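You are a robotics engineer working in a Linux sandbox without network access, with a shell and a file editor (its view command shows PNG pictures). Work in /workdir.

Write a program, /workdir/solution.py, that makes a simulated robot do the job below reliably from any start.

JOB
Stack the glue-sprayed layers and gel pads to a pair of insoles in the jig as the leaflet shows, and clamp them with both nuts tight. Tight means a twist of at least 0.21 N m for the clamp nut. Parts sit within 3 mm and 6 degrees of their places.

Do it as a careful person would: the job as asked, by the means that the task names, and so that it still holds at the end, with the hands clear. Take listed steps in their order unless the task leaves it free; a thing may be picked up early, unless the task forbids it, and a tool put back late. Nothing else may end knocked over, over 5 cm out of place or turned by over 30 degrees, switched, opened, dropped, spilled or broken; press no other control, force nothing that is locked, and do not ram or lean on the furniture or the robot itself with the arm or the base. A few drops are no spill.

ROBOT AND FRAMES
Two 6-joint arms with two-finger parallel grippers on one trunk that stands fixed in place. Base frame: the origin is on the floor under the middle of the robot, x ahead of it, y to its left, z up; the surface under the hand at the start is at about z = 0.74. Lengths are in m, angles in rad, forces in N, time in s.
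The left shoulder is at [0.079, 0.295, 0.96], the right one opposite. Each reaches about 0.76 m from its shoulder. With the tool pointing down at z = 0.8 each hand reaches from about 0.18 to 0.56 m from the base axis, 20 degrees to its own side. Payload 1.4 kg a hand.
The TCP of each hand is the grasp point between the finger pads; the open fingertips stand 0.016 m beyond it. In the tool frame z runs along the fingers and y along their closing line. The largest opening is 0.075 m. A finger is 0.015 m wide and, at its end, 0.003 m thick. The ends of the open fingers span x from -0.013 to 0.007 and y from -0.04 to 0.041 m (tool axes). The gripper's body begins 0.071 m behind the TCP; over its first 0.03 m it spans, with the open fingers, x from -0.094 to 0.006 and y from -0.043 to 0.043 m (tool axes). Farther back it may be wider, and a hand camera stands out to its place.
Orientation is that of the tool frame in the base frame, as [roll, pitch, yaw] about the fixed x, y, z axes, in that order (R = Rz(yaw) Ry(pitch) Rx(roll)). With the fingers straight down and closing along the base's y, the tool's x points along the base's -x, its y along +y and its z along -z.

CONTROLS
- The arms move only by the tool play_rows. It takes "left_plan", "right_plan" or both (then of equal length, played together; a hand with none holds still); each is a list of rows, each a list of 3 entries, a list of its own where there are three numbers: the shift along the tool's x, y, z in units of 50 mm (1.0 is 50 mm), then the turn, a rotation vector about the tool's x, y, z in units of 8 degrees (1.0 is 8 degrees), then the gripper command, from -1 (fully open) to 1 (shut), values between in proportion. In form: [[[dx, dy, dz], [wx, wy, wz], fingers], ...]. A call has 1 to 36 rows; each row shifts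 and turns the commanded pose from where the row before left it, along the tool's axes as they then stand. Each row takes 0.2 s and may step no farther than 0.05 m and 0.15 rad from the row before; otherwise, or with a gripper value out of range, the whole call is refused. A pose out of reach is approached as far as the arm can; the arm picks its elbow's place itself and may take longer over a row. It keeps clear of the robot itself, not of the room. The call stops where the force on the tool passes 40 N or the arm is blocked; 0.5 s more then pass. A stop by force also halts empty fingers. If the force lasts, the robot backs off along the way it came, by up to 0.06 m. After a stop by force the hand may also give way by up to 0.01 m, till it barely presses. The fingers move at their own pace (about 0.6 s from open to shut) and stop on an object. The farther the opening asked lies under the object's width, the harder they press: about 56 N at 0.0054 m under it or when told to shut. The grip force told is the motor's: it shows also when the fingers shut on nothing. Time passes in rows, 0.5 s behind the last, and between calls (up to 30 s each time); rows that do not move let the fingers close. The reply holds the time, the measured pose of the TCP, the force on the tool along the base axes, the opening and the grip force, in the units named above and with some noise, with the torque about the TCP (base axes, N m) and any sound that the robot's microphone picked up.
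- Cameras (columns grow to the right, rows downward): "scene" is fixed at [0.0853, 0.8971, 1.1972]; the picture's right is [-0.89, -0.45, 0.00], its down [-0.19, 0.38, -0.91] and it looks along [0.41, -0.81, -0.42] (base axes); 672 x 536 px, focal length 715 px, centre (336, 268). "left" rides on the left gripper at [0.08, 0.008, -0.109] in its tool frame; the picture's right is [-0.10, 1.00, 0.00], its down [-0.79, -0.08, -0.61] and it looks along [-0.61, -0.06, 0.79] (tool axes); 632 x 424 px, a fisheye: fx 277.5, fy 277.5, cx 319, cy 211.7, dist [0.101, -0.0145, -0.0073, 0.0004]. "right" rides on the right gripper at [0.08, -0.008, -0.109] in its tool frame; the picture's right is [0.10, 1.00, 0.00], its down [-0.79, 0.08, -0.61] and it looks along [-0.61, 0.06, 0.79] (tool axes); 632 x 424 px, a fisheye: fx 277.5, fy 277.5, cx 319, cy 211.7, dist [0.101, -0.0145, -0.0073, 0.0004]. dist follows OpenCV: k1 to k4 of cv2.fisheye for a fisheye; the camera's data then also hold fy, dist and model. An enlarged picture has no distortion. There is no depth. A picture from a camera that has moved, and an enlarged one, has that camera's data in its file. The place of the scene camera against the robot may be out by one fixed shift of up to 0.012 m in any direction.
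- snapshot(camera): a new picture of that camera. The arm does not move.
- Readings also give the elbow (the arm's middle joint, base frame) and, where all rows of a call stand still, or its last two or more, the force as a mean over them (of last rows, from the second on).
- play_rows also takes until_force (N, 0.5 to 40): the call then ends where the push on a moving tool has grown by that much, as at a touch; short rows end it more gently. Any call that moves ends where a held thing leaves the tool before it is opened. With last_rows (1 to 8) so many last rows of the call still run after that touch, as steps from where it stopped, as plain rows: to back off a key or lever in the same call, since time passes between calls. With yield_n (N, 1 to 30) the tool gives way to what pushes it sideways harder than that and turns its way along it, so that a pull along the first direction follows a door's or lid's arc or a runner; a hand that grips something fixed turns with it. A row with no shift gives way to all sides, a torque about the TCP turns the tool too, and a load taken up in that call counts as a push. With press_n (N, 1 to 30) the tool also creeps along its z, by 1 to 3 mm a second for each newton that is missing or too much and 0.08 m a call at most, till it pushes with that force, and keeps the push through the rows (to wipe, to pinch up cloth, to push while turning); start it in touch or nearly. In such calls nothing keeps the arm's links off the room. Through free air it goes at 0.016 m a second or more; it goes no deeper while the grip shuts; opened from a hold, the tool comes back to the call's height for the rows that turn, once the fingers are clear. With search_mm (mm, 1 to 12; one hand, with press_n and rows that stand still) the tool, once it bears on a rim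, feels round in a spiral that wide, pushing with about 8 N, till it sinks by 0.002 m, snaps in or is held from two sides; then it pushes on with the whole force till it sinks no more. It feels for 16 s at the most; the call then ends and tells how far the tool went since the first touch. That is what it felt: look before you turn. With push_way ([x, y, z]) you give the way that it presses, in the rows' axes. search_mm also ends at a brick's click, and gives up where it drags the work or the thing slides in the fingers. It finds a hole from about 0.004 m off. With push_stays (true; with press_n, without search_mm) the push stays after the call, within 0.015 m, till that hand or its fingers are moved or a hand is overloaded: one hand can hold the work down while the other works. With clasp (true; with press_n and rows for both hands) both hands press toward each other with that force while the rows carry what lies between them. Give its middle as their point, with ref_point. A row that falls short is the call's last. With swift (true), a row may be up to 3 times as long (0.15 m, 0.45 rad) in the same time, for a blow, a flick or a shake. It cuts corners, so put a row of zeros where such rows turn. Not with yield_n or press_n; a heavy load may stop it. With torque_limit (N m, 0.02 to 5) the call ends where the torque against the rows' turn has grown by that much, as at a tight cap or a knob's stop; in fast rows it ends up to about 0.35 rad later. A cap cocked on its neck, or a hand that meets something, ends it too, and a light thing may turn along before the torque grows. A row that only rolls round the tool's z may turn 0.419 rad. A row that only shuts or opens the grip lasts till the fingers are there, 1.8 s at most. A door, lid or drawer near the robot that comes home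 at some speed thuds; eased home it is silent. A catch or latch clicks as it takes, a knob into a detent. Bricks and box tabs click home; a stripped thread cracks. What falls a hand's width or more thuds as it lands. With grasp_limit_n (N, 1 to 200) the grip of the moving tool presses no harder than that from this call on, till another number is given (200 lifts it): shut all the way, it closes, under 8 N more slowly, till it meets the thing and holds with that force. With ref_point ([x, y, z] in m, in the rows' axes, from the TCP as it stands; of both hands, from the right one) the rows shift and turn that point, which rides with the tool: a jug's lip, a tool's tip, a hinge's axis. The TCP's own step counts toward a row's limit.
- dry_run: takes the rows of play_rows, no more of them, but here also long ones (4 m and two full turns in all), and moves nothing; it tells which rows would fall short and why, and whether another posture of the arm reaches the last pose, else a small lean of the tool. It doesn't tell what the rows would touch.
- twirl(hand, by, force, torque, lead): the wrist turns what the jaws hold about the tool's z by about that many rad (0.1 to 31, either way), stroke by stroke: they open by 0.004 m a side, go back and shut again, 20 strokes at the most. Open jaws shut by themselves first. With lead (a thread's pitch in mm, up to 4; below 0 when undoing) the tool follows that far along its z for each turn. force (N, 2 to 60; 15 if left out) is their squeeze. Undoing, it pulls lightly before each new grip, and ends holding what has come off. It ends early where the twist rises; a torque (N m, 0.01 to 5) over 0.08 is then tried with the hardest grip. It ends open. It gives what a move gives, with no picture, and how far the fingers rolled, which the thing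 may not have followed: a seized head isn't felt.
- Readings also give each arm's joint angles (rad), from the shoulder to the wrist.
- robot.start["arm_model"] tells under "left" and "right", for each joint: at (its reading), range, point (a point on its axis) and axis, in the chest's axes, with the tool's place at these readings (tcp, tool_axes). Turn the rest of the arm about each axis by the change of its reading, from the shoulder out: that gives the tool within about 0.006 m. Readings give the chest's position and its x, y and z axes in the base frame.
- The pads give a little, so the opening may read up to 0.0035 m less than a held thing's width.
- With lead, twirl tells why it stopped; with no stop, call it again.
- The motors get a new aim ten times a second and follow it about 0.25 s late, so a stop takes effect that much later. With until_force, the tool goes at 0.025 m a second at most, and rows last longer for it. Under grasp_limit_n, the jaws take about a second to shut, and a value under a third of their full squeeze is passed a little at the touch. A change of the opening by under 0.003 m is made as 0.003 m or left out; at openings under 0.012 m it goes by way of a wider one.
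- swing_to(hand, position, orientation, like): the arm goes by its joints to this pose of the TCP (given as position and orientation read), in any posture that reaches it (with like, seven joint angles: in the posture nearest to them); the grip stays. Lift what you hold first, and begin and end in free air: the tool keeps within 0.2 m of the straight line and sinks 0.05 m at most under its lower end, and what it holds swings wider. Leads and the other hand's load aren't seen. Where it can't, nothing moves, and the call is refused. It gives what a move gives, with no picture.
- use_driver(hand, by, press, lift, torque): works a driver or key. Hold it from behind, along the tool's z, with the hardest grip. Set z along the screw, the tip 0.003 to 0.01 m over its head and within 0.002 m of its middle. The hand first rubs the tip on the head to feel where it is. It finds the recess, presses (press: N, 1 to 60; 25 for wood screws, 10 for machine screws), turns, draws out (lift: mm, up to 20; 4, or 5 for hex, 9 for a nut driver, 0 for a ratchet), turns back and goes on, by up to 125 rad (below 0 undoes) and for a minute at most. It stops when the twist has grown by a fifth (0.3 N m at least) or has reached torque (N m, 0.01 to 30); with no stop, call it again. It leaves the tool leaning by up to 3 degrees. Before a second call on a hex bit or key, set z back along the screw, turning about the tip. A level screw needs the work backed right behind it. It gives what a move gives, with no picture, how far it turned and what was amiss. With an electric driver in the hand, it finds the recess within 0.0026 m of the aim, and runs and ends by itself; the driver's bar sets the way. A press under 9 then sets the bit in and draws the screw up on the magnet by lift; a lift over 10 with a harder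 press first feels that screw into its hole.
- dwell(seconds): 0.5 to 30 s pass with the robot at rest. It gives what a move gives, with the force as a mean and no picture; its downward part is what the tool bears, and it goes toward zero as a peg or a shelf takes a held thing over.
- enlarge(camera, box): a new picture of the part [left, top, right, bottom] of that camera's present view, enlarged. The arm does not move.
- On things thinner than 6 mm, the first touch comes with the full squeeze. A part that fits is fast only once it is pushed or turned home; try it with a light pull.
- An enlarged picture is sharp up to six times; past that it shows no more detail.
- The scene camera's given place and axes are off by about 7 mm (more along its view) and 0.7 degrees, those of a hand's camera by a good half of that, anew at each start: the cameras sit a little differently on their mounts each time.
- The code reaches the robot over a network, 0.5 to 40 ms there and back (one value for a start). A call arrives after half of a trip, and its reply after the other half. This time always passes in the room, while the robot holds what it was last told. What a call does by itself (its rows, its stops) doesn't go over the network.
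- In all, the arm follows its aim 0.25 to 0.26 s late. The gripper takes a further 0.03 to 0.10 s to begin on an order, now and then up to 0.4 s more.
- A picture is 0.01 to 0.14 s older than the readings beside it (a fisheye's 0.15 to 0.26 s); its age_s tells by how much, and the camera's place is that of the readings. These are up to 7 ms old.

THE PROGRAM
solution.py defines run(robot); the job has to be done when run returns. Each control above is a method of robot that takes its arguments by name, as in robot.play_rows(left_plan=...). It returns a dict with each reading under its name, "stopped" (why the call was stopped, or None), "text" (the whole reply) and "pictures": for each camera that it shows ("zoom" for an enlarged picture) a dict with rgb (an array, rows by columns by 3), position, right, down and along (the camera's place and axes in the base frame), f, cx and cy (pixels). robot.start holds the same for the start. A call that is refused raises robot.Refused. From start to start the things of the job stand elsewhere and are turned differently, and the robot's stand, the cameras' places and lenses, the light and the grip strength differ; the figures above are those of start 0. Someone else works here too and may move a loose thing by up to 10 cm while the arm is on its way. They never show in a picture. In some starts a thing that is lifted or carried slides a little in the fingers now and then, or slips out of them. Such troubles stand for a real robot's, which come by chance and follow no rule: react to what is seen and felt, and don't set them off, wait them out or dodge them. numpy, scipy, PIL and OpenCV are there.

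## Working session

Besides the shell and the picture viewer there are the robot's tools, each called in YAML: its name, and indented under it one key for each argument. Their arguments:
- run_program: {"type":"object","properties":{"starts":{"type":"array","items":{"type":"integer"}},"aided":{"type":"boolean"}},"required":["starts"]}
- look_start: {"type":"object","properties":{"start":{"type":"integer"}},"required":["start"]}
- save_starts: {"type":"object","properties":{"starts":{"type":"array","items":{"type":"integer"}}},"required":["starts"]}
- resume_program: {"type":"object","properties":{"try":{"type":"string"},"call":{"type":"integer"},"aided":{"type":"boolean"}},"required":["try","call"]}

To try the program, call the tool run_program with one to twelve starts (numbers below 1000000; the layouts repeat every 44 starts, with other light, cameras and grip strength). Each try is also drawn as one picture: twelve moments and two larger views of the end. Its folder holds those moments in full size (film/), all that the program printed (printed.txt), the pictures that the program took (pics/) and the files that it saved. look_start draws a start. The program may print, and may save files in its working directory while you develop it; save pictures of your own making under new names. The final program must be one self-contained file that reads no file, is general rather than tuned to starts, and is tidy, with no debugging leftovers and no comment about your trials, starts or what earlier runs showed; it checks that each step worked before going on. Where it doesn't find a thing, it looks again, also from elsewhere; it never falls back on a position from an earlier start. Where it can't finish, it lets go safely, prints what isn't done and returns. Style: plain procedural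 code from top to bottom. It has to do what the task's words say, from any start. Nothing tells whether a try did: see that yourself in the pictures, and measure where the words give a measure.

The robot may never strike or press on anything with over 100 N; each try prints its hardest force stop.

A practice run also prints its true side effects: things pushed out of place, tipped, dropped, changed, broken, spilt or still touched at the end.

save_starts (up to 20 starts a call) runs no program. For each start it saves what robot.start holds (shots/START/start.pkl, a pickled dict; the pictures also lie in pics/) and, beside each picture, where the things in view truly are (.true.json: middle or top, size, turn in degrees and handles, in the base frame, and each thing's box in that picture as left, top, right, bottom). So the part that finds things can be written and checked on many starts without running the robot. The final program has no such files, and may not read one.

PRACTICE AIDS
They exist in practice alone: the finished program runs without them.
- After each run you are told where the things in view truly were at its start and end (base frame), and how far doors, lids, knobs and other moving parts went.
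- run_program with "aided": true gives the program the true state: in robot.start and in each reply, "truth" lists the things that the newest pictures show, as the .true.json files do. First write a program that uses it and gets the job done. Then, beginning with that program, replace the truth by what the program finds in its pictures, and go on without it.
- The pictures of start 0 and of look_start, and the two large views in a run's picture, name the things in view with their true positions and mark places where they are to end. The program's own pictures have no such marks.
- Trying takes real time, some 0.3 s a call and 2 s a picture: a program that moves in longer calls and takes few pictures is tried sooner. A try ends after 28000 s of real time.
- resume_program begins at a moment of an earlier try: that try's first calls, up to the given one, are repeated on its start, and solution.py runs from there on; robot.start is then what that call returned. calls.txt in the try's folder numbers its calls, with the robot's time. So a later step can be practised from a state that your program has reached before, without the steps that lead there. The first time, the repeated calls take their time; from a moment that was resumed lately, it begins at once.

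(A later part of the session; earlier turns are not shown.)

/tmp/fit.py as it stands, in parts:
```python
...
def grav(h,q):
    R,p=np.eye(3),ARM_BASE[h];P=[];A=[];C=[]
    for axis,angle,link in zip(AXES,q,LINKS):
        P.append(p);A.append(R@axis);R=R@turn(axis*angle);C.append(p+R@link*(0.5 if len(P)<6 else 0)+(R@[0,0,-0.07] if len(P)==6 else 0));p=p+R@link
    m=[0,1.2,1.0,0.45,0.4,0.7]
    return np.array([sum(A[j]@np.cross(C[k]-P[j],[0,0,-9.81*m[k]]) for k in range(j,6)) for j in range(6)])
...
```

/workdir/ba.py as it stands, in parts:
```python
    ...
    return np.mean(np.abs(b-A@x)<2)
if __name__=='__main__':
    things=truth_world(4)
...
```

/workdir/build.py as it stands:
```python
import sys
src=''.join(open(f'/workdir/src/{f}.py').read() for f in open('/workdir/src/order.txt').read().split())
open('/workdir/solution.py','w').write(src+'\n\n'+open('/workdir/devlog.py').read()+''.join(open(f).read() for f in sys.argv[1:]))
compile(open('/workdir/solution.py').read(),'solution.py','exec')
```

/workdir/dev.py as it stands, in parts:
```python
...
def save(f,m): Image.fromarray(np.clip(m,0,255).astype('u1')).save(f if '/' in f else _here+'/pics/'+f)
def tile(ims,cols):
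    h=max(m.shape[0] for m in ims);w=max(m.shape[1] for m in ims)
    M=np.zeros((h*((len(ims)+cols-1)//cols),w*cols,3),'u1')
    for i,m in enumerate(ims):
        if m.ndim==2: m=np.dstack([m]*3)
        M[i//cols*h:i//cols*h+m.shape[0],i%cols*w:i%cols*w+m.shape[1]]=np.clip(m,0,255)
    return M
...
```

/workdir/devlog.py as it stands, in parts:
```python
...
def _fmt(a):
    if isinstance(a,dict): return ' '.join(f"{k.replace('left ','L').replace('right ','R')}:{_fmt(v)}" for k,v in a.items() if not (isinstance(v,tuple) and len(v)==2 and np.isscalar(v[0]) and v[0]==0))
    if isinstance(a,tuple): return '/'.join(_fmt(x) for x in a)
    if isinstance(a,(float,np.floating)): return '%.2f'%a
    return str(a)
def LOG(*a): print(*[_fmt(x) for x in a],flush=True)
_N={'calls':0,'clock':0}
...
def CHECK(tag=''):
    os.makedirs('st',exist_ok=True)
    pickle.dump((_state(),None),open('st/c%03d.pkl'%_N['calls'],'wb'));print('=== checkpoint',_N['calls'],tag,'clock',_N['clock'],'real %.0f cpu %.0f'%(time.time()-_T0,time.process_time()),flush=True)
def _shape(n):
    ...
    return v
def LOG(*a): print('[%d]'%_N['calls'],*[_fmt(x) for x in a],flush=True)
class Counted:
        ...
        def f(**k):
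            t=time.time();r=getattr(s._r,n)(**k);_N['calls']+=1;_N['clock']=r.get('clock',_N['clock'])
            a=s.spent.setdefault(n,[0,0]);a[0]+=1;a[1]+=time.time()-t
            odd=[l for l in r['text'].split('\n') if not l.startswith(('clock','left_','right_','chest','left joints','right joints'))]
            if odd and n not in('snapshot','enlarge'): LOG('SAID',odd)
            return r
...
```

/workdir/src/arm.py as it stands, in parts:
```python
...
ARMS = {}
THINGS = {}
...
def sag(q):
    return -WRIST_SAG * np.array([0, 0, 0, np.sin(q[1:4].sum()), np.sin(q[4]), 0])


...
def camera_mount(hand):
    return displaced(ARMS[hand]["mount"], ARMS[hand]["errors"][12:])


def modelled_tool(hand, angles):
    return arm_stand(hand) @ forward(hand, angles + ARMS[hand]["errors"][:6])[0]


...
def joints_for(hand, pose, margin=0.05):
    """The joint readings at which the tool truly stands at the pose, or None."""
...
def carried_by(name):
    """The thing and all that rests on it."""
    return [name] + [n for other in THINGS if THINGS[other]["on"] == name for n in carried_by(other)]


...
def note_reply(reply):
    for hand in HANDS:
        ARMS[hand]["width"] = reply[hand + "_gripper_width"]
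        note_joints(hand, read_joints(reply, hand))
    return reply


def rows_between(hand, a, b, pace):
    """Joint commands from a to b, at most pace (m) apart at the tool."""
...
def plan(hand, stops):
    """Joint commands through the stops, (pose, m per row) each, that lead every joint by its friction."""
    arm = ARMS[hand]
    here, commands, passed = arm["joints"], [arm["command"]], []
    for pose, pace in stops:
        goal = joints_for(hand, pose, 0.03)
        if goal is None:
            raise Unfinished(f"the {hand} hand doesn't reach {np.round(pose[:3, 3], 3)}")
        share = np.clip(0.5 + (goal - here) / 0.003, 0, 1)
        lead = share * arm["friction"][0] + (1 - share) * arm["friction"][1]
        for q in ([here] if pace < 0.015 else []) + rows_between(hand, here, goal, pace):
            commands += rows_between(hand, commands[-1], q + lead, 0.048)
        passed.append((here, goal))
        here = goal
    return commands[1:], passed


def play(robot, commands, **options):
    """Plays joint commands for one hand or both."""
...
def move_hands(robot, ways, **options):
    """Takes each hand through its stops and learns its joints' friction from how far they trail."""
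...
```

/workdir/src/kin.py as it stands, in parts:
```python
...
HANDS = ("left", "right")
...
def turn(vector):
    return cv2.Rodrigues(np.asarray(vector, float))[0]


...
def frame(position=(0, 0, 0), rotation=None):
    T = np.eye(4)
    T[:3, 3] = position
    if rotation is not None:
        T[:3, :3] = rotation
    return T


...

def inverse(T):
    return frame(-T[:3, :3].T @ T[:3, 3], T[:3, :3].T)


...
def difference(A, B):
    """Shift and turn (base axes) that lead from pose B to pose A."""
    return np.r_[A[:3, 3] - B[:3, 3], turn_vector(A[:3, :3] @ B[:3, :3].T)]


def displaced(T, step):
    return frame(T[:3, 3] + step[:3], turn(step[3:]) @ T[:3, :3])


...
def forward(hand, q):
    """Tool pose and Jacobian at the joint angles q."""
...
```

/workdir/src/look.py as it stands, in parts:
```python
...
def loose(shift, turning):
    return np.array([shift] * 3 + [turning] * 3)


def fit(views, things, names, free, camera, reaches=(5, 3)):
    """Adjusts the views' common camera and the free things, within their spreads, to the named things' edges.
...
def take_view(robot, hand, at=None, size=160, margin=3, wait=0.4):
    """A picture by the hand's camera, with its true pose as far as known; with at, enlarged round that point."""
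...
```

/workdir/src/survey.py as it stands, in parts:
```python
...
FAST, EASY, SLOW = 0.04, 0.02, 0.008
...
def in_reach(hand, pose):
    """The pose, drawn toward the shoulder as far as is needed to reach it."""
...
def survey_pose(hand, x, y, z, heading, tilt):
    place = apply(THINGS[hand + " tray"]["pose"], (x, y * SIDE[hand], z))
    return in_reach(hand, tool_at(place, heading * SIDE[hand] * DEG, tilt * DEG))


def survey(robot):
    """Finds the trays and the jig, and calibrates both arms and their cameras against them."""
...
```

View /workdir/pics/a.png

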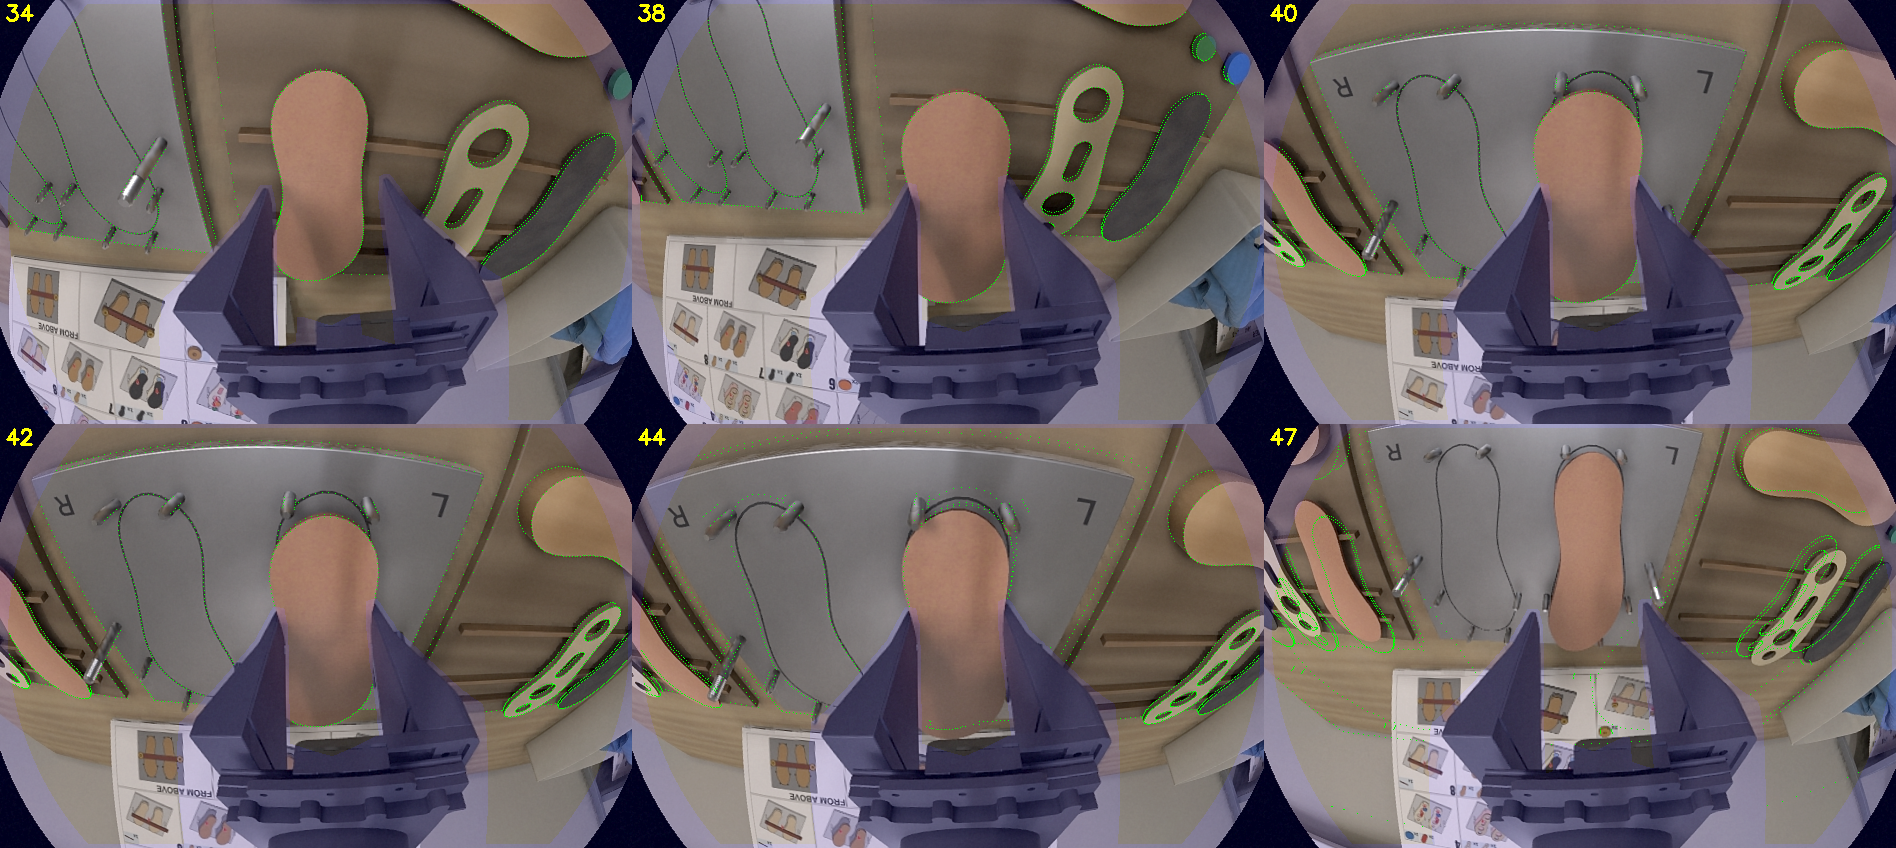

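```bash
cd /workdir && python - <<'E'
s=open('src/kin.py').read()
s=s.replace('''def inverse(T):
    return frame(-T[:3, :3].T @ T[:3, 3], T[:3, :3].T)
''','''def inverse(T):
    return np.linalg.inv(T)
''')
open('src/kin.py','w').write(s)
s=open('src/arm.py').read()
s=s.replace('''        share = np.clip(0.5 + (goal - here) / 0.003, 0, 1)
        lead = share * arm["friction"][0] + (1 - share) * arm["friction"][1]
''','''        lead = np.where(np.abs(goal - here) < 0.0015, lead, np.where(goal > here, *arm["friction"]))
''').replace('''    here, commands, passed = arm["joints"], [arm["command"]], []
''','''    here, lead, commands, passed = arm["joints"], arm["friction"].mean(0), [arm["command"]], []
''')
open('src/arm.py','w').write(s)
s=open('devlog.py').read()
s=s.replace("def LOG(*a): print('[%d]'%_N['calls'],*[_fmt(x) for x in a],flush=True)","def LOG(*a): print('[%d]'%_N['calls'],*[_fmt(x) for x in a],flush=True,file=open('log.txt','a') if '/runs/' in os.getcwd() else sys.stdout)")
s=s.replace(";print('=== checkpoint',_N['calls'],tag,'clock',_N['clock'],'real %.0f cpu %.0f'%(time.time()-_T0,time.process_time()),flush=True)",";LOG('=== checkpoint',tag,'clock',_N['clock'],'real %.0f cpu %.0f'%(time.time()-_T0,time.process_time()))")
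open('devlog.py','w').write(s)
E
cp /tmp/t.py /tmp/t1.py
cat > /tmp/t.py <<'E'
def run(robot):
    robot=Counted(robot);rng=np.random.default_rng(int(os.getcwd().split('start')[-1]))
    survey(robot);CHECK('survey');D=[];P=[]
    for rep in range(4):
        base={h:in_reach(h,frame((0.02,0,0))@survey_pose(h,[-0.05,-0.17,0,-0.1][rep],[-0.17,0.05,-0.1,-0.17][rep],0.1,0,[20,0,32,8][rep])) for h in HANDS}
        base={h:frame((-0.03,0,0))@T for h,T in base.items()}
        move_hands(robot,{h:[(base[h],FAST)] for h in HANDS})
        for i in range(18):
            pace=rng.choice([0.004,0.008,0.014,0.02]);sc=rng.choice([0.004,0.014])
            b={h:(ARMS[h]['joints'],ARMS[h]['command']) for h in HANDS}
            g={h:displaced(base[h],rng.uniform(-1,1,6)*[1,1,1,3,3,3]*sc) for h in HANDS}
            gq={h:joints_for(h,g[h],0.03) for h in HANDS}
            move_hands(robot,{h:[(g[h],pace)] for h in HANDS})
            a={h:ARMS[h]['joints'] for h in HANDS}
            note_reply(robot.dwell(seconds=0.5))
            for h in HANDS:
                d=dict(h=h,rep=rep,pace=pace,q0=b[h][0],c0=b[h][1],goal=gq[h],c=ARMS[h]['command'],q1=a[h],q2=ARMS[h]['joints'])
                if rep<2 and h==HANDS[rep]:
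                    v=take_view(robot,h,wait=0);fit([v],THINGS,carried_by(h+' tray')+['jig'],{},loose(.003,.01),(7,3));d['cam']=v['pose'];d['slack']=ARMS[h]['slack']
                D.append(d)
        for i in range(22):
            hold=rng.choice([0,1,2,3]);mask=np.array([0,0,0,1,1,1]) if i%2 else np.ones(6);cm={};b={}
            for h in HANDS:
                a=ARMS[h];mid=a['friction'].mean(0);band=(a['friction'][0]-a['friction'][1])/2
                u=mask*band*rng.uniform(0.8,[1.9,3,2.3,2][hold],6)*rng.choice([-1,1],6)
                c=a['joints']+mid+u;back=a['joints']+mid+np.sign(u)*band*0.3
                cm[h]=rows_between(h,a['command'],c,0.048)+([c]*(hold-1)+rows_between(h,c,back,0.048) if hold else []);b[h]=dict(h=h,rep=rep,hold=hold,u=u,band=band,mid=mid,q0=a['joints'],c0=a['command'],n=len(cm[h]))
            note_reply(play(robot,cm))
            for h in HANDS: P.append({**b[h],'q1':ARMS[h]['joints']})
            if i%8==7: move_hands(robot,{h:[(base[h],EASY)] for h in HANDS})
    pickle.dump((D,P,ARMS),open('log.pkl','wb'));LOG(robot.spent);CHECK()
E
python build.py /tmp/t.py
```

```text
(no output)
```

run_program:
  starts: [13,1,4,17]

```text
start 13: the program ran to its end; ended at 302 s after 303 calls; force stops 0; side effects: none; picture: runs/010_start13/film.png
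truly, at the start (base frame, m): lay-up jig middle [0.495, 0.01, 0.772], turned -90.0 degrees; left-foot fibre board middle [0.517, 0.208, 0.758], turned -89.0 degrees; left-foot cut-out foam layer middle [0.516, 0.308, 0.759], turned -89.0 degrees; left-foot top cover middle [0.514, 0.408, 0.758], turned -89.0 degrees; left-foot press block middle [0.354, 0.251, 0.756], turned 1.0 degrees; heel gel pad middle [0.386, 0.426, 0.758], turned -89.0 degrees; arch gel pad middle [0.318, 0.435, 0.758], turned -89.0 degrees; ball gel pad middle [0.313, 0.385, 0.758], turned -89.0 degrees; toe gel pad middle [0.383, 0.379, 0.758], turned -89.0 degrees; right-foot fibre board middle [0.511, -0.189, 0.758], turned -90.0 degrees; right-foot cut-out foam layer middle [0.511, -0.289, 0.759], turned -90.0 degrees; right-foot top cover middle [0.51, -0.389, 0.758], turned -90.0 degrees; right-foot press block middle [0.348, -0.232, 0.756], turned 180.0 degrees; heel gel pad middle [0.382, -0.407, 0.758], turned -90.0 degrees; arch gel pad middle [0.313, -0.417, 0.758], turned -90.0 degrees; ball gel pad middle [0.309, -0.367, 0.758], turned -90.0 degrees
truly, at the end (base frame, m): lay-up jig middle [0.495, 0.01, 0.772], turned -90.0 degrees; left-foot fibre board middle [0.517, 0.208, 0.758], turned -89.0 degrees; left-foot cut-out foam layer middle [0.516, 0.308, 0.759], turned -89.0 degrees; left-foot top cover middle [0.514, 0.408, 0.758], turned -89.0 degrees; left-foot press block middle [0.354, 0.251, 0.756], turned 1.0 degrees; heel gel pad middle [0.386, 0.426, 0.758], turned -89.0 degrees; arch gel pad middle [0.318, 0.435, 0.758], turned -89.0 degrees; ball gel pad middle [0.313, 0.385, 0.758], turned -89.0 degrees; toe gel pad middle [0.383, 0.379, 0.758], turned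 -89.0 degrees; right-foot fibre board middle [0.511, -0.189, 0.758], turned -90.0 degrees; right-foot cut-out foam layer middle [0.511, -0.289, 0.759], turned -90.0 degrees; right-foot top cover middle [0.51, -0.389, 0.758], turned -90.0 degrees; right-foot press block middle [0.348, -0.232, 0.756], turned 180.0 degrees; heel gel pad middle [0.382, -0.407, 0.758], turned -90.0 degrees; arch gel pad middle [0.313, -0.417, 0.758], turned -90.0 degrees; ball gel pad middle [0.309, -0.367, 0.758], turned -90.0 degrees

start 1: the program ran to its end; ended at 306 s after 303 calls; force stops 0; side effects: none; picture: runs/010_start1/film.png
truly, at the start (base frame, m): lay-up jig middle [0.595, 0.01, 0.772], turned -90.0 degrees; left-foot fibre board middle [0.629, 0.226, 0.758], turned -85.0 degrees; left-foot cut-out foam layer middle [0.621, 0.326, 0.759], turned -85.0 degrees; left-foot top cover middle [0.612, 0.426, 0.758], turned -85.0 degrees; left-foot press block middle [0.464, 0.257, 0.756], turned 5.0 degrees; heel gel pad middle [0.483, 0.433, 0.758], turned -85.0 degrees; arch gel pad middle [0.414, 0.438, 0.758], turned -85.0 degrees; ball gel pad middle [0.414, 0.387, 0.758], turned -85.0 degrees; toe gel pad middle [0.484, 0.386, 0.758], turned -85.0 degrees; right-foot fibre board middle [0.621, -0.191, 0.758], turned -90.0 degrees; right-foot cut-out foam layer middle [0.621, -0.291, 0.759], turned -90.0 degrees; right-foot top cover middle [0.621, -0.391, 0.758], turned -90.0 degrees; right-foot press block middle [0.459, -0.236, 0.756], turned 180.0 degrees; heel gel pad middle [0.493, -0.41, 0.758], turned -90.0 degrees; arch gel pad middle [0.425, -0.42, 0.758], turned -90.0 degrees; ball gel pad middle [0.42, -0.37, 0.758], turned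 -90.0 degrees
truly, at the end (base frame, m): lay-up jig middle [0.595, 0.01, 0.772], turned -90.0 degrees; left-foot fibre board middle [0.629, 0.226, 0.758], turned -85.0 degrees; left-foot cut-out foam layer middle [0.621, 0.326, 0.759], turned -85.0 degrees; left-foot top cover middle [0.612, 0.426, 0.758], turned -85.0 degrees; left-foot press block middle [0.464, 0.257, 0.756], turned 5.0 degrees; heel gel pad middle [0.483, 0.433, 0.758], turned -85.0 degrees; arch gel pad middle [0.414, 0.438, 0.758], turned -85.0 degrees; ball gel pad middle [0.414, 0.387, 0.758], turned -85.0 degrees; toe gel pad middle [0.484, 0.386, 0.758], turned -85.0 degrees; right-foot fibre board middle [0.621, -0.191, 0.758], turned -90.0 degrees; right-foot cut-out foam layer middle [0.621, -0.291, 0.759], turned -90.0 degrees; right-foot top cover middle [0.621, -0.391, 0.758], turned -90.0 degrees; right-foot press block middle [0.459, -0.236, 0.756], turned 180.0 degrees; heel gel pad middle [0.493, -0.41, 0.758], turned -90.0 degrees; arch gel pad middle [0.425, -0.42, 0.758], turned -90.0 degrees; ball gel pad middle [0.42, -0.37, 0.758], turned -90.0 degrees

start 4: the program ran to its end; ended at 298 s after 303 calls; force stops 0; side effects: none; picture: runs/010_start4/film.png
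truly, at the start (base frame, m): lay-up jig middle [0.545, 0.01, 0.772], turned -90.0 degrees; left-foot fibre board middle [0.59, 0.214, 0.758], turned -88.0 degrees; left-foot cut-out foam layer middle [0.587, 0.314, 0.759], turned -88.0 degrees; left-foot top cover middle [0.584, 0.414, 0.758], turned -88.0 degrees; left-foot press block middle [0.426, 0.253, 0.756], turned 2.0 degrees; heel gel pad middle [0.455, 0.428, 0.758], turned -88.0 degrees; arch gel pad middle [0.386, 0.436, 0.758], turned -88.0 degrees; ball gel pad middle [0.383, 0.386, 0.758], turned -88.0 degrees; toe gel pad middle [0.453, 0.381, 0.758], turned -88.0 degrees; right-foot fibre board middle [0.568, -0.206, 0.758], turned -94.0 degrees; right-foot cut-out foam layer middle [0.562, -0.305, 0.759], turned -94.0 degrees; right-foot top cover middle [0.556, -0.405, 0.758], turned -94.0 degrees; right-foot press block middle [0.403, -0.24, 0.756], turned 176.0 degrees; heel gel pad middle [0.426, -0.416, 0.758], turned -94.0 degrees; arch gel pad middle [0.358, -0.422, 0.758], turned -94.0 degrees; ball gel pad middle [0.356, -0.372, 0.758], turned -94.0 degrees
truly, at the end (base frame, m): lay-up jig middle [0.545, 0.01, 0.772], turned -90.0 degrees; left-foot fibre board middle [0.59, 0.214, 0.758], turned -88.0 degrees; left-foot cut-out foam layer middle [0.587, 0.314, 0.759], turned -88.0 degrees; left-foot top cover middle [0.584, 0.414, 0.758], turned -88.0 degrees; left-foot press block middle [0.426, 0.253, 0.756], turned 2.0 degrees; heel gel pad middle [0.455, 0.428, 0.758], turned -88.0 degrees; arch gel pad middle [0.386, 0.436, 0.758], turned -88.0 degrees; ball gel pad middle [0.383, 0.386, 0.758], turned -88.0 degrees; toe gel pad middle [0.453, 0.381, 0.758], turned -88.0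 degrees; right-foot fibre board middle [0.568, -0.206, 0.758], turned -94.0 degrees; right-foot cut-out foam layer middle [0.562, -0.305, 0.759], turned -94.0 degrees; right-foot top cover middle [0.556, -0.405, 0.758], turned -94.0 degrees; right-foot press block middle [0.403, -0.24, 0.756], turned 176.0 degrees; heel gel pad middle [0.426, -0.416, 0.758], turned -94.0 degrees; arch gel pad middle [0.358, -0.422, 0.758], turned -94.0 degrees; ball gel pad middle [0.356, -0.372, 0.758], turned -94.0 degrees

start 17: the program ran to its end; ended at 301 s after 303 calls; force stops 0; side effects: none; picture: runs/010_start17/film.png
truly, at the start (base frame, m): lay-up jig middle [0.645, -0.04, 0.772], turned -90.0 degrees; left-foot fibre board middle [0.69, 0.173, 0.758], turned -87.0 degrees; left-foot cut-out foam layer middle [0.686, 0.273, 0.759], turned -87.0 degrees; left-foot top cover middle [0.681, 0.373, 0.758], turned -87.0 degrees; left-foot press block middle [0.526, 0.21, 0.756], turned 3.0 degrees; heel gel pad middle [0.552, 0.386, 0.758], turned -87.0 degrees; arch gel pad middle [0.484, 0.393, 0.758], turned -87.0 degrees; ball gel pad middle [0.481, 0.343, 0.758], turned -87.0 degrees; toe gel pad middle [0.551, 0.339, 0.758], turned -87.0 degrees; right-foot fibre board middle [0.671, -0.241, 0.758], turned -90.0 degrees; right-foot cut-out foam layer middle [0.671, -0.341, 0.759], turned -90.0 degrees; right-foot top cover middle [0.671, -0.441, 0.758], turned -90.0 degrees; right-foot press block middle [0.509, -0.286, 0.756], turned 180.0 degrees; heel gel pad middle [0.543, -0.46, 0.758], turned -90.0 degrees; arch gel pad middle [0.475, -0.47, 0.758], turned -90.0 degrees; ball gel pad middle [0.47, -0.42, 0.758], turned -90.0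 degrees
truly, at the end (base frame, m): lay-up jig middle [0.645, -0.04, 0.772], turned -90.0 degrees; left-foot fibre board middle [0.69, 0.173, 0.758], turned -87.0 degrees; left-foot cut-out foam layer middle [0.686, 0.273, 0.759], turned -87.0 degrees; left-foot top cover middle [0.681, 0.373, 0.758], turned -87.0 degrees; left-foot press block middle [0.526, 0.21, 0.756], turned 3.0 degrees; heel gel pad middle [0.552, 0.386, 0.758], turned -87.0 degrees; arch gel pad middle [0.484, 0.393, 0.758], turned -87.0 degrees; ball gel pad middle [0.481, 0.343, 0.758], turned -87.0 degrees; toe gel pad middle [0.551, 0.339, 0.758], turned -87.0 degrees; right-foot fibre board middle [0.671, -0.241, 0.758], turned -90.0 degrees; right-foot cut-out foam layer middle [0.671, -0.341, 0.759], turned -90.0 degrees; right-foot top cover middle [0.671, -0.441, 0.758], turned -90.0 degrees; right-foot press block middle [0.509, -0.286, 0.756], turned 180.0 degrees; heel gel pad middle [0.543, -0.46, 0.758], turned -90.0 degrees; arch gel pad middle [0.475, -0.47, 0.758], turned -90.0 degrees; ball gel pad middle [0.47, -0.42, 0.758], turned -90.0 degrees
```

```bash
cd /workdir; tail -n2 runs/010_start4/log.txt; python -c "import matplotlib" ; cat > /tmp/a.py <<'E'
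import sys;sys.path.insert(0,'/workdir')
from dev import *
def scat(x,y,c,xr,yr,title,w=310,h=250):
    m=np.full((h,w,3),255,'u1');f=lambda x,y:(int((x-xr[0])/(xr[1]-xr[0])*w),int((yr[1]-y)/(yr[1]-yr[0])*h))
    for g in np.arange(np.ceil(xr[0]/xr[2])*xr[2],xr[1],xr[2]): cv2.line(m,f(g,yr[0]),f(g,yr[1]),(220,)*3 if abs(g)>1e-9 else (120,)*3)
    for g in np.arange(np.ceil(yr[0]/yr[2])*yr[2],yr[1],yr[2]): cv2.line(m,f(xr[0],g),f(xr[1],g),(220,)*3 if abs(g)>1e-9 else (120,)*3)
    C=[(255,0,0),(0,160,0),(0,0,255),(0,0,0),(255,140,0),(200,0,200),(0,190,190),(130,130,0)]
    for a,b,k in zip(x,y,c): cv2.circle(m,f(a,b),1,C[k%8],-1)
    cv2.putText(m,title,(3,14),0,0.45,(0,0,0));cv2.rectangle(m,(0,0),(w-1,h-1),(0,0,0));return m
D=[];P=[]
for i,st in enumerate((13,1,4,17)):
    d,p,A=pickle.load(open(f'runs/010_start{st}/log.pkl','rb'))
    for x in d+p: x['k']=2*i+(x['h']=='right')
    D+=d;P+=p
    if __name__=='__main__':
      for h in HANDS: print(st,h,np.round(A[h]['friction']*1000).tolist())
if __name__=='__main__':
  ims=[]
  for key in ('k','pace','rep'):
    for j in range(6): ims.append(scat([(d['goal']-d['q0'])[j]*1000 for d in D],[(d['c']-d['q2'])[j]*1000 for d in D],[[0.004,0.008,0.014,0.02].index(d[key]) if key=='pace' else d[key] for d in D],(-80,80,20),(-45,45,10),f'lag j{j} {key}'))
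  for j in range(6): ims.append(scat([(d['goal']-d['q0'])[j]*1000 for d in D],[(d['q2']-d['q1'])[j]*1000 for d in D],[[0.004,0.008,0.014,0.02].index(d['pace']) for d in D],(-80,80,20),(-15,15,5),f'creep j{j}'))
  for j in range(6):
    S=[p for p in P if p['u'][j]!=0]
    ims.append(scat([abs(p['u'][j])/p['band'][j] for p in S],[((p['q1']-p['q0'])*np.sign(p['u']))[j]*1000 for p in S],[p['hold'] for p in S],(0.5,3,0.5),(-5,25,5),f'pulse j{j}'))
  save('a.png',tile(ims,6))
E
cp /tmp/a.py /tmp/sc.py; python /tmp/a.py
```

```text
[303] swing_to:[2, 1.769869327545166] snapshot:[48, 51.218751668930054] play_rows:[177, 147.51680517196655] enlarge:[4, 4.654265642166138] dwell:[72, 44.889575481414795]
[303] === checkpoint  clock 297.50 real 269 cpu 15
13 left [[7.0, 22.0, 11.0, 22.0, 12.0, 11.0], [-3.0, -25.0, -19.0, -15.0, -15.0, -15.0]]
13 right [[7.0, 20.0, 13.0, 18.0, 14.0, 14.0], [-2.0, -28.0, -15.0, -17.0, -18.0, -19.0]]
1 left [[7.0, 26.0, 9.0, 18.0, 13.0, 10.0], [-3.0, -26.0, -22.0, -19.0, -12.0, -16.0]]
1 right [[4.0, 29.0, 9.0, 22.0, 12.0, 14.0], [-8.0, -27.0, -23.0, -16.0, -14.0, -12.0]]
4 left [[3.0, 24.0, 15.0, 13.0, 16.0, 14.0], [-6.0, -30.0, -14.0, -24.0, -15.0, -13.0]]
4 right [[6.0, 23.0, 10.0, 17.0, 14.0, 18.0], [-4.0, -26.0, -19.0, -21.0, -17.0, -15.0]]
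17 left [[5.0, 21.0, 17.0, 9.0, 14.0, 13.0], [-2.0, -35.0, -12.0, -21.0, -16.0, -18.0]]
17 right [[4.0, 26.0, 13.0, 22.0, 19.0, 16.0], [-1.0, -33.0, -20.0, -18.0, -16.0, -18.0]]Traceback (most recent call last):
  File "<string>", line 1, in <module>
    import matplotlib
ModuleNotFoundError: No module named 'matplotlib'
```

View /workdir/pics/a.png

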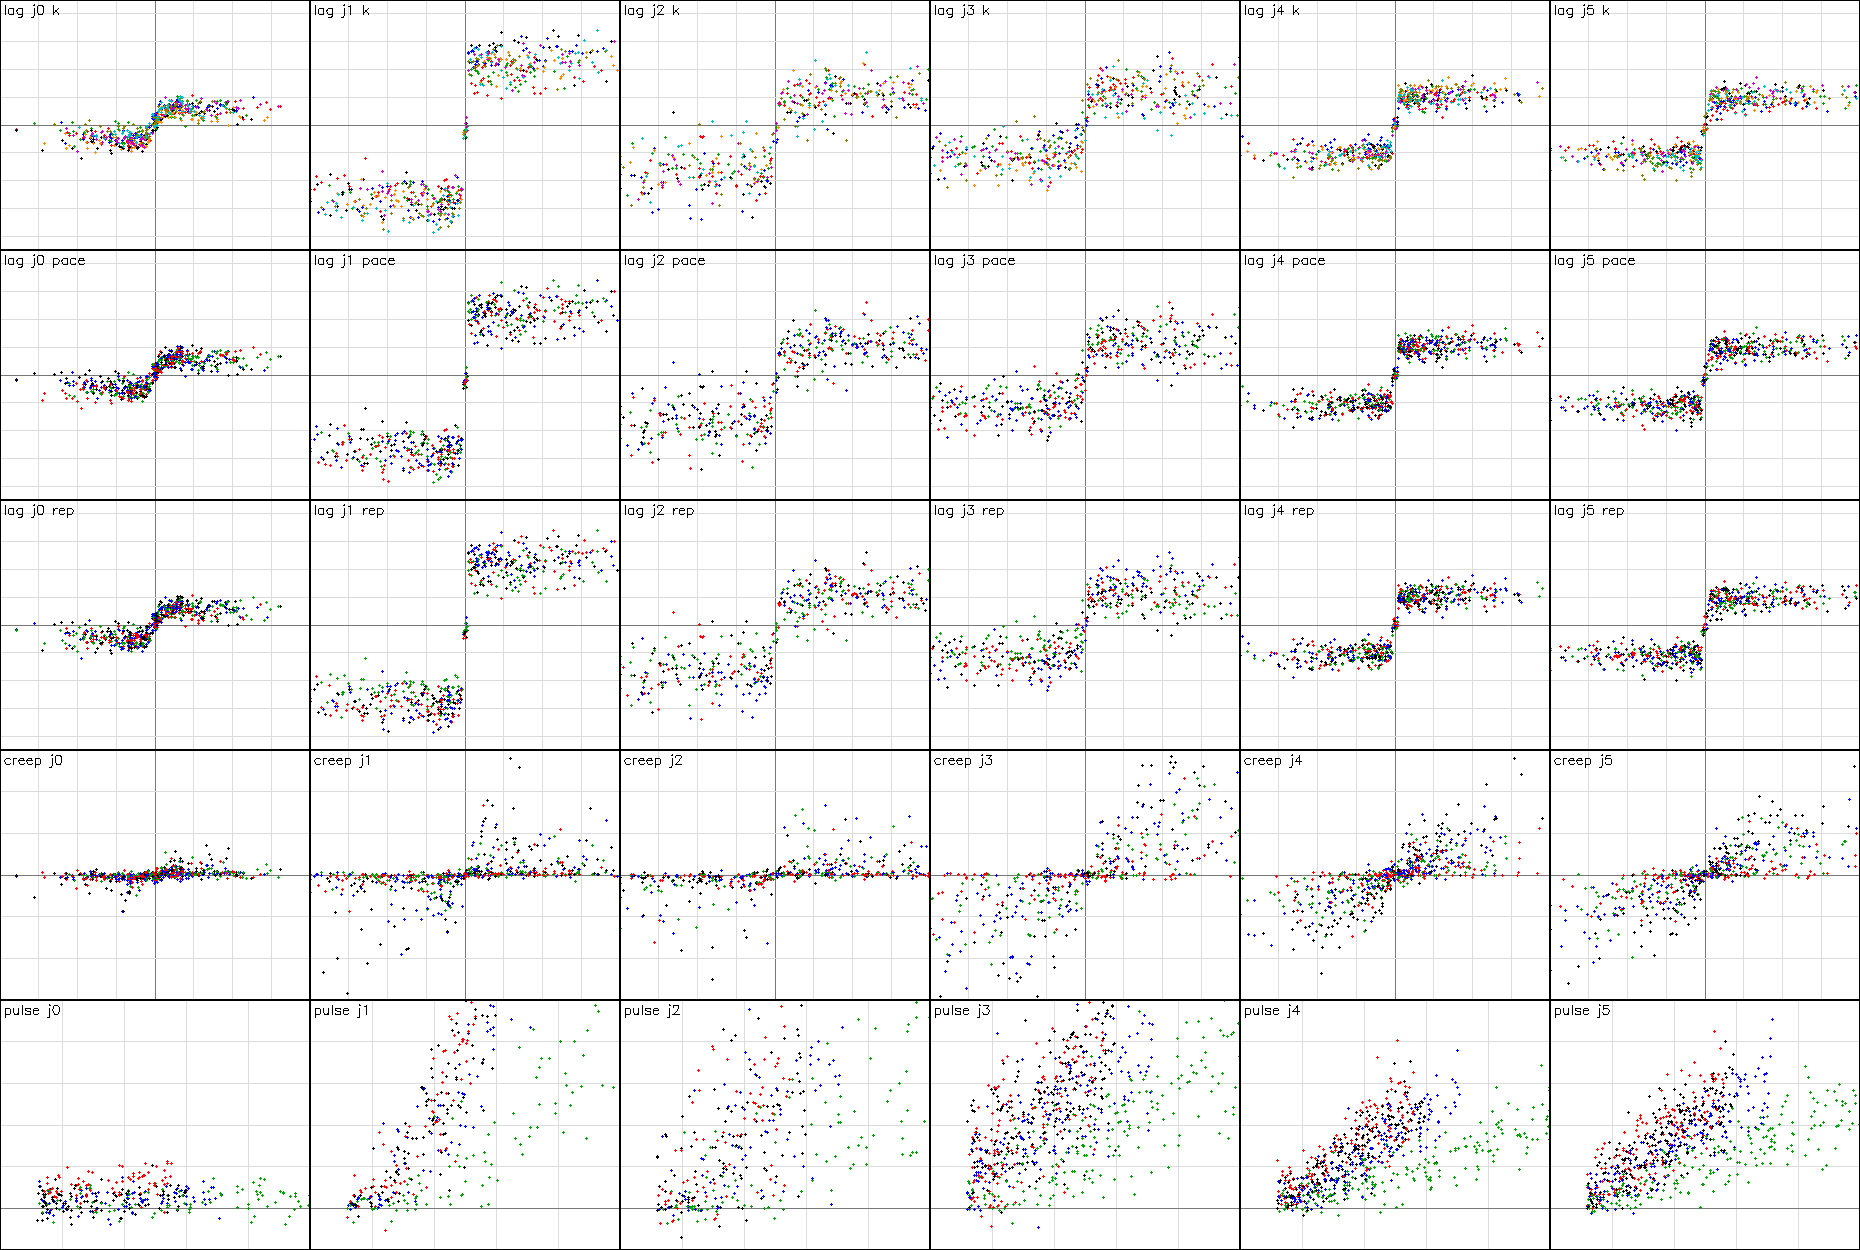

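```bash
cd /workdir && export OMP_NUM_THREADS=1 OPENBLAS_NUM_THREADS=1; cat > /tmp/a.py <<'E'
import sys;sys.path.insert(0,'/tmp')
from sc import *
from fit import grav
np.set_printoptions(precision=2)
G=np.array([grav(d['h'],d['q2']) for d in D]);dq=np.array([d['goal']-d['q0'] for d in D])*1000;lag=np.array([d['c']-d['q2'] for d in D])*1000
print(G.mean(0),G.std(0))
R=np.zeros_like(lag);pace=np.array([d['pace'] for d in D])
for j in range(6):
    s=np.sign(dq[:,j]);ok=abs(dq[:,j])>6;g=G[:,j]-G[:,j].mean()
    A=np.column_stack([s*0+1,s,g,g*s,s*np.minimum(abs(dq[:,j]),40)/40-s*0.7,s*(pace-0.01)*100])
    x=np.linalg.lstsq(A[ok],lag[ok,j],rcond=1e-6)[0];R[:,j]=np.where(ok,lag[:,j]-A@x,np.nan);print(j,x,np.nanstd(R[:,j]))
ok=~np.isnan(R).any(1);print(np.corrcoef(R[ok].T))
C=np.array([np.kron(np.eye(2),turn((0,0,-d['q2'][0])))@forward(d['h'],d['q2'])[1]@r for d,r in zip(D,R)])
print('cart',C[ok].std(0));print(np.corrcoef(C[ok].T))
print('auto',[np.nanmean(R[2:,j]*R[:-2,j])/np.nanvar(R[:,j]) for j in range(6)])
print('otherarm',[np.nanmean(R[1::2,j]*R[::2,j])/np.nanvar(R[:,j]) for j in range(6)])
# periodic in the joint angle?
for j in range(6):
    best=[]
    for w in np.arange(5,1500,2.):
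        p=0;n=0
        for k in range(8):
            i=np.array([d['k']==k for d in D])&~np.isnan(R[:,j]);q=np.array([d['q2'][j] for d in D])[i];r=R[i,j]-R[i,j].mean()
            p+=abs((r*np.exp(1j*w*q)).sum())**2/(r@r)/8
        best.append((round(p,1),w))
    print(j,[(float(a),float(b)) for a,b in sorted(best)[-3:]])
ims=[]
for i,st in enumerate((13,1,4,17)):
    A=pickle.load(open(f'runs/010_start{st}/log.pkl','rb'))[2];ARMS.update(A)
    for k in (2*i,2*i+1):
        S=[d for d in D if d['k']==k and 'cam' in d]
        for d in S:
            h=d['h'];q=d['q2'];T=modelled_tool(h,q+sag(q));d['e']=np.linalg.solve(forward(h,q)[1],difference(d['cam']@inverse(camera_mount(h)),T))*1000
        m=np.median([d['e'] for d in S],0)
        for d in S:d['e']-=m
S=[d for d in D if 'e' in d]
for j in range(6): ims.append(scat([(d['q2']-d['q0'])[j]*1000 for d in S],[d['e'][j] for d in S],[[0.004,0.008,0.014,0.02].index(d['pace']) for d in S],(-80,80,20),(-8,8,2),f'true-read j{j}'))
for j in range(6): ims.append(scat([(d['c']-d['q2'])[j]*1000 for d in S],[d['e'][j] for d in S],[d['k'] for d in S],(-40,40,10),(-8,8,2),f'vs lag j{j}'))
save('a.png',tile(ims,6))
E
python /tmp/a.py
```

```text
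[ 0.   10.5   5.18  0.38 -0.    0.  ] [0.   1.43 0.38 0.29 0.04 0.  ]
0 [ 0.46  5.2   0.    0.   -1.33 -1.  ] 2.246595486970026
1 [-2.67 25.02  0.07  2.12 -0.82 -1.11] 3.7185457701053766
2 [-3.65 13.89 -1.71  1.87  2.55 -1.54] 6.336165718642914
3 [ 0.52 11.71  0.73  7.27  0.43  0.05] 4.761812905391376
4 [ -0.03  10.61 -11.62   8.05   1.43  -0.1 ] 2.5449633731698915
5 [-0.69 10.42  0.    0.    0.7  -0.23] 2.7469257727708145
[[ 1.   -0.04 -0.01  0.16 -0.39 -0.33]
 [-0.04  1.   -0.8   0.64  0.02  0.1 ]
 [-0.01 -0.8   1.   -0.84 -0.03  0.02]
 [ 0.16  0.64 -0.84  1.   -0.06 -0.13]
 [-0.39  0.02 -0.03 -0.06  1.    0.29]
 [-0.33  0.1   0.02 -0.13  0.29  1.  ]]
cart [0.96 1.02 1.03 2.36 3.46 2.96]
[[ 1.   -0.13  0.44  0.08 -0.55 -0.02]
 [-0.13  1.    0.14  0.07  0.13  0.42]
 [ 0.44  0.14  1.    0.09 -0.49 -0.09]
 [ 0.08  0.07  0.09  1.   -0.12 -0.01]
 [-0.55  0.13 -0.49 -0.12  1.    0.09]
 [-0.02  0.42 -0.09 -0.01  0.09  1.  ]]
auto [np.float64(0.30975812283199844), np.float64(0.268359262927994), np.float64(0.3749683175976017), np.float64(0.2422742847353919), np.float64(-0.027726183792175767), np.float64(0.1495916621553182)]
otherarm [np.float64(-0.008155200719932455), np.float64(0.1326102810394042), np.float64(-0.043852272112433255), np.float64(-0.07481181713405065), np.float64(0.012359211482291212), np.float64(-0.17303340770932024)]
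0 [(3.0, 9.0), (3.1, 5.0), (3.6, 7.0)]
1 [(2.3, 17.0), (2.3, 41.0), (2.4, 15.0)]
2 [(2.3, 1103.0), (2.4, 1099.0), (2.4, 1101.0)]
3 [(2.7, 1445.0), (2.9, 1441.0), (3.2, 1443.0)]
4 [(1.8, 195.0), (1.8, 197.0), (1.8, 199.0)]
5 [(2.2, 35.0), (2.2, 639.0), (2.4, 641.0)]
```

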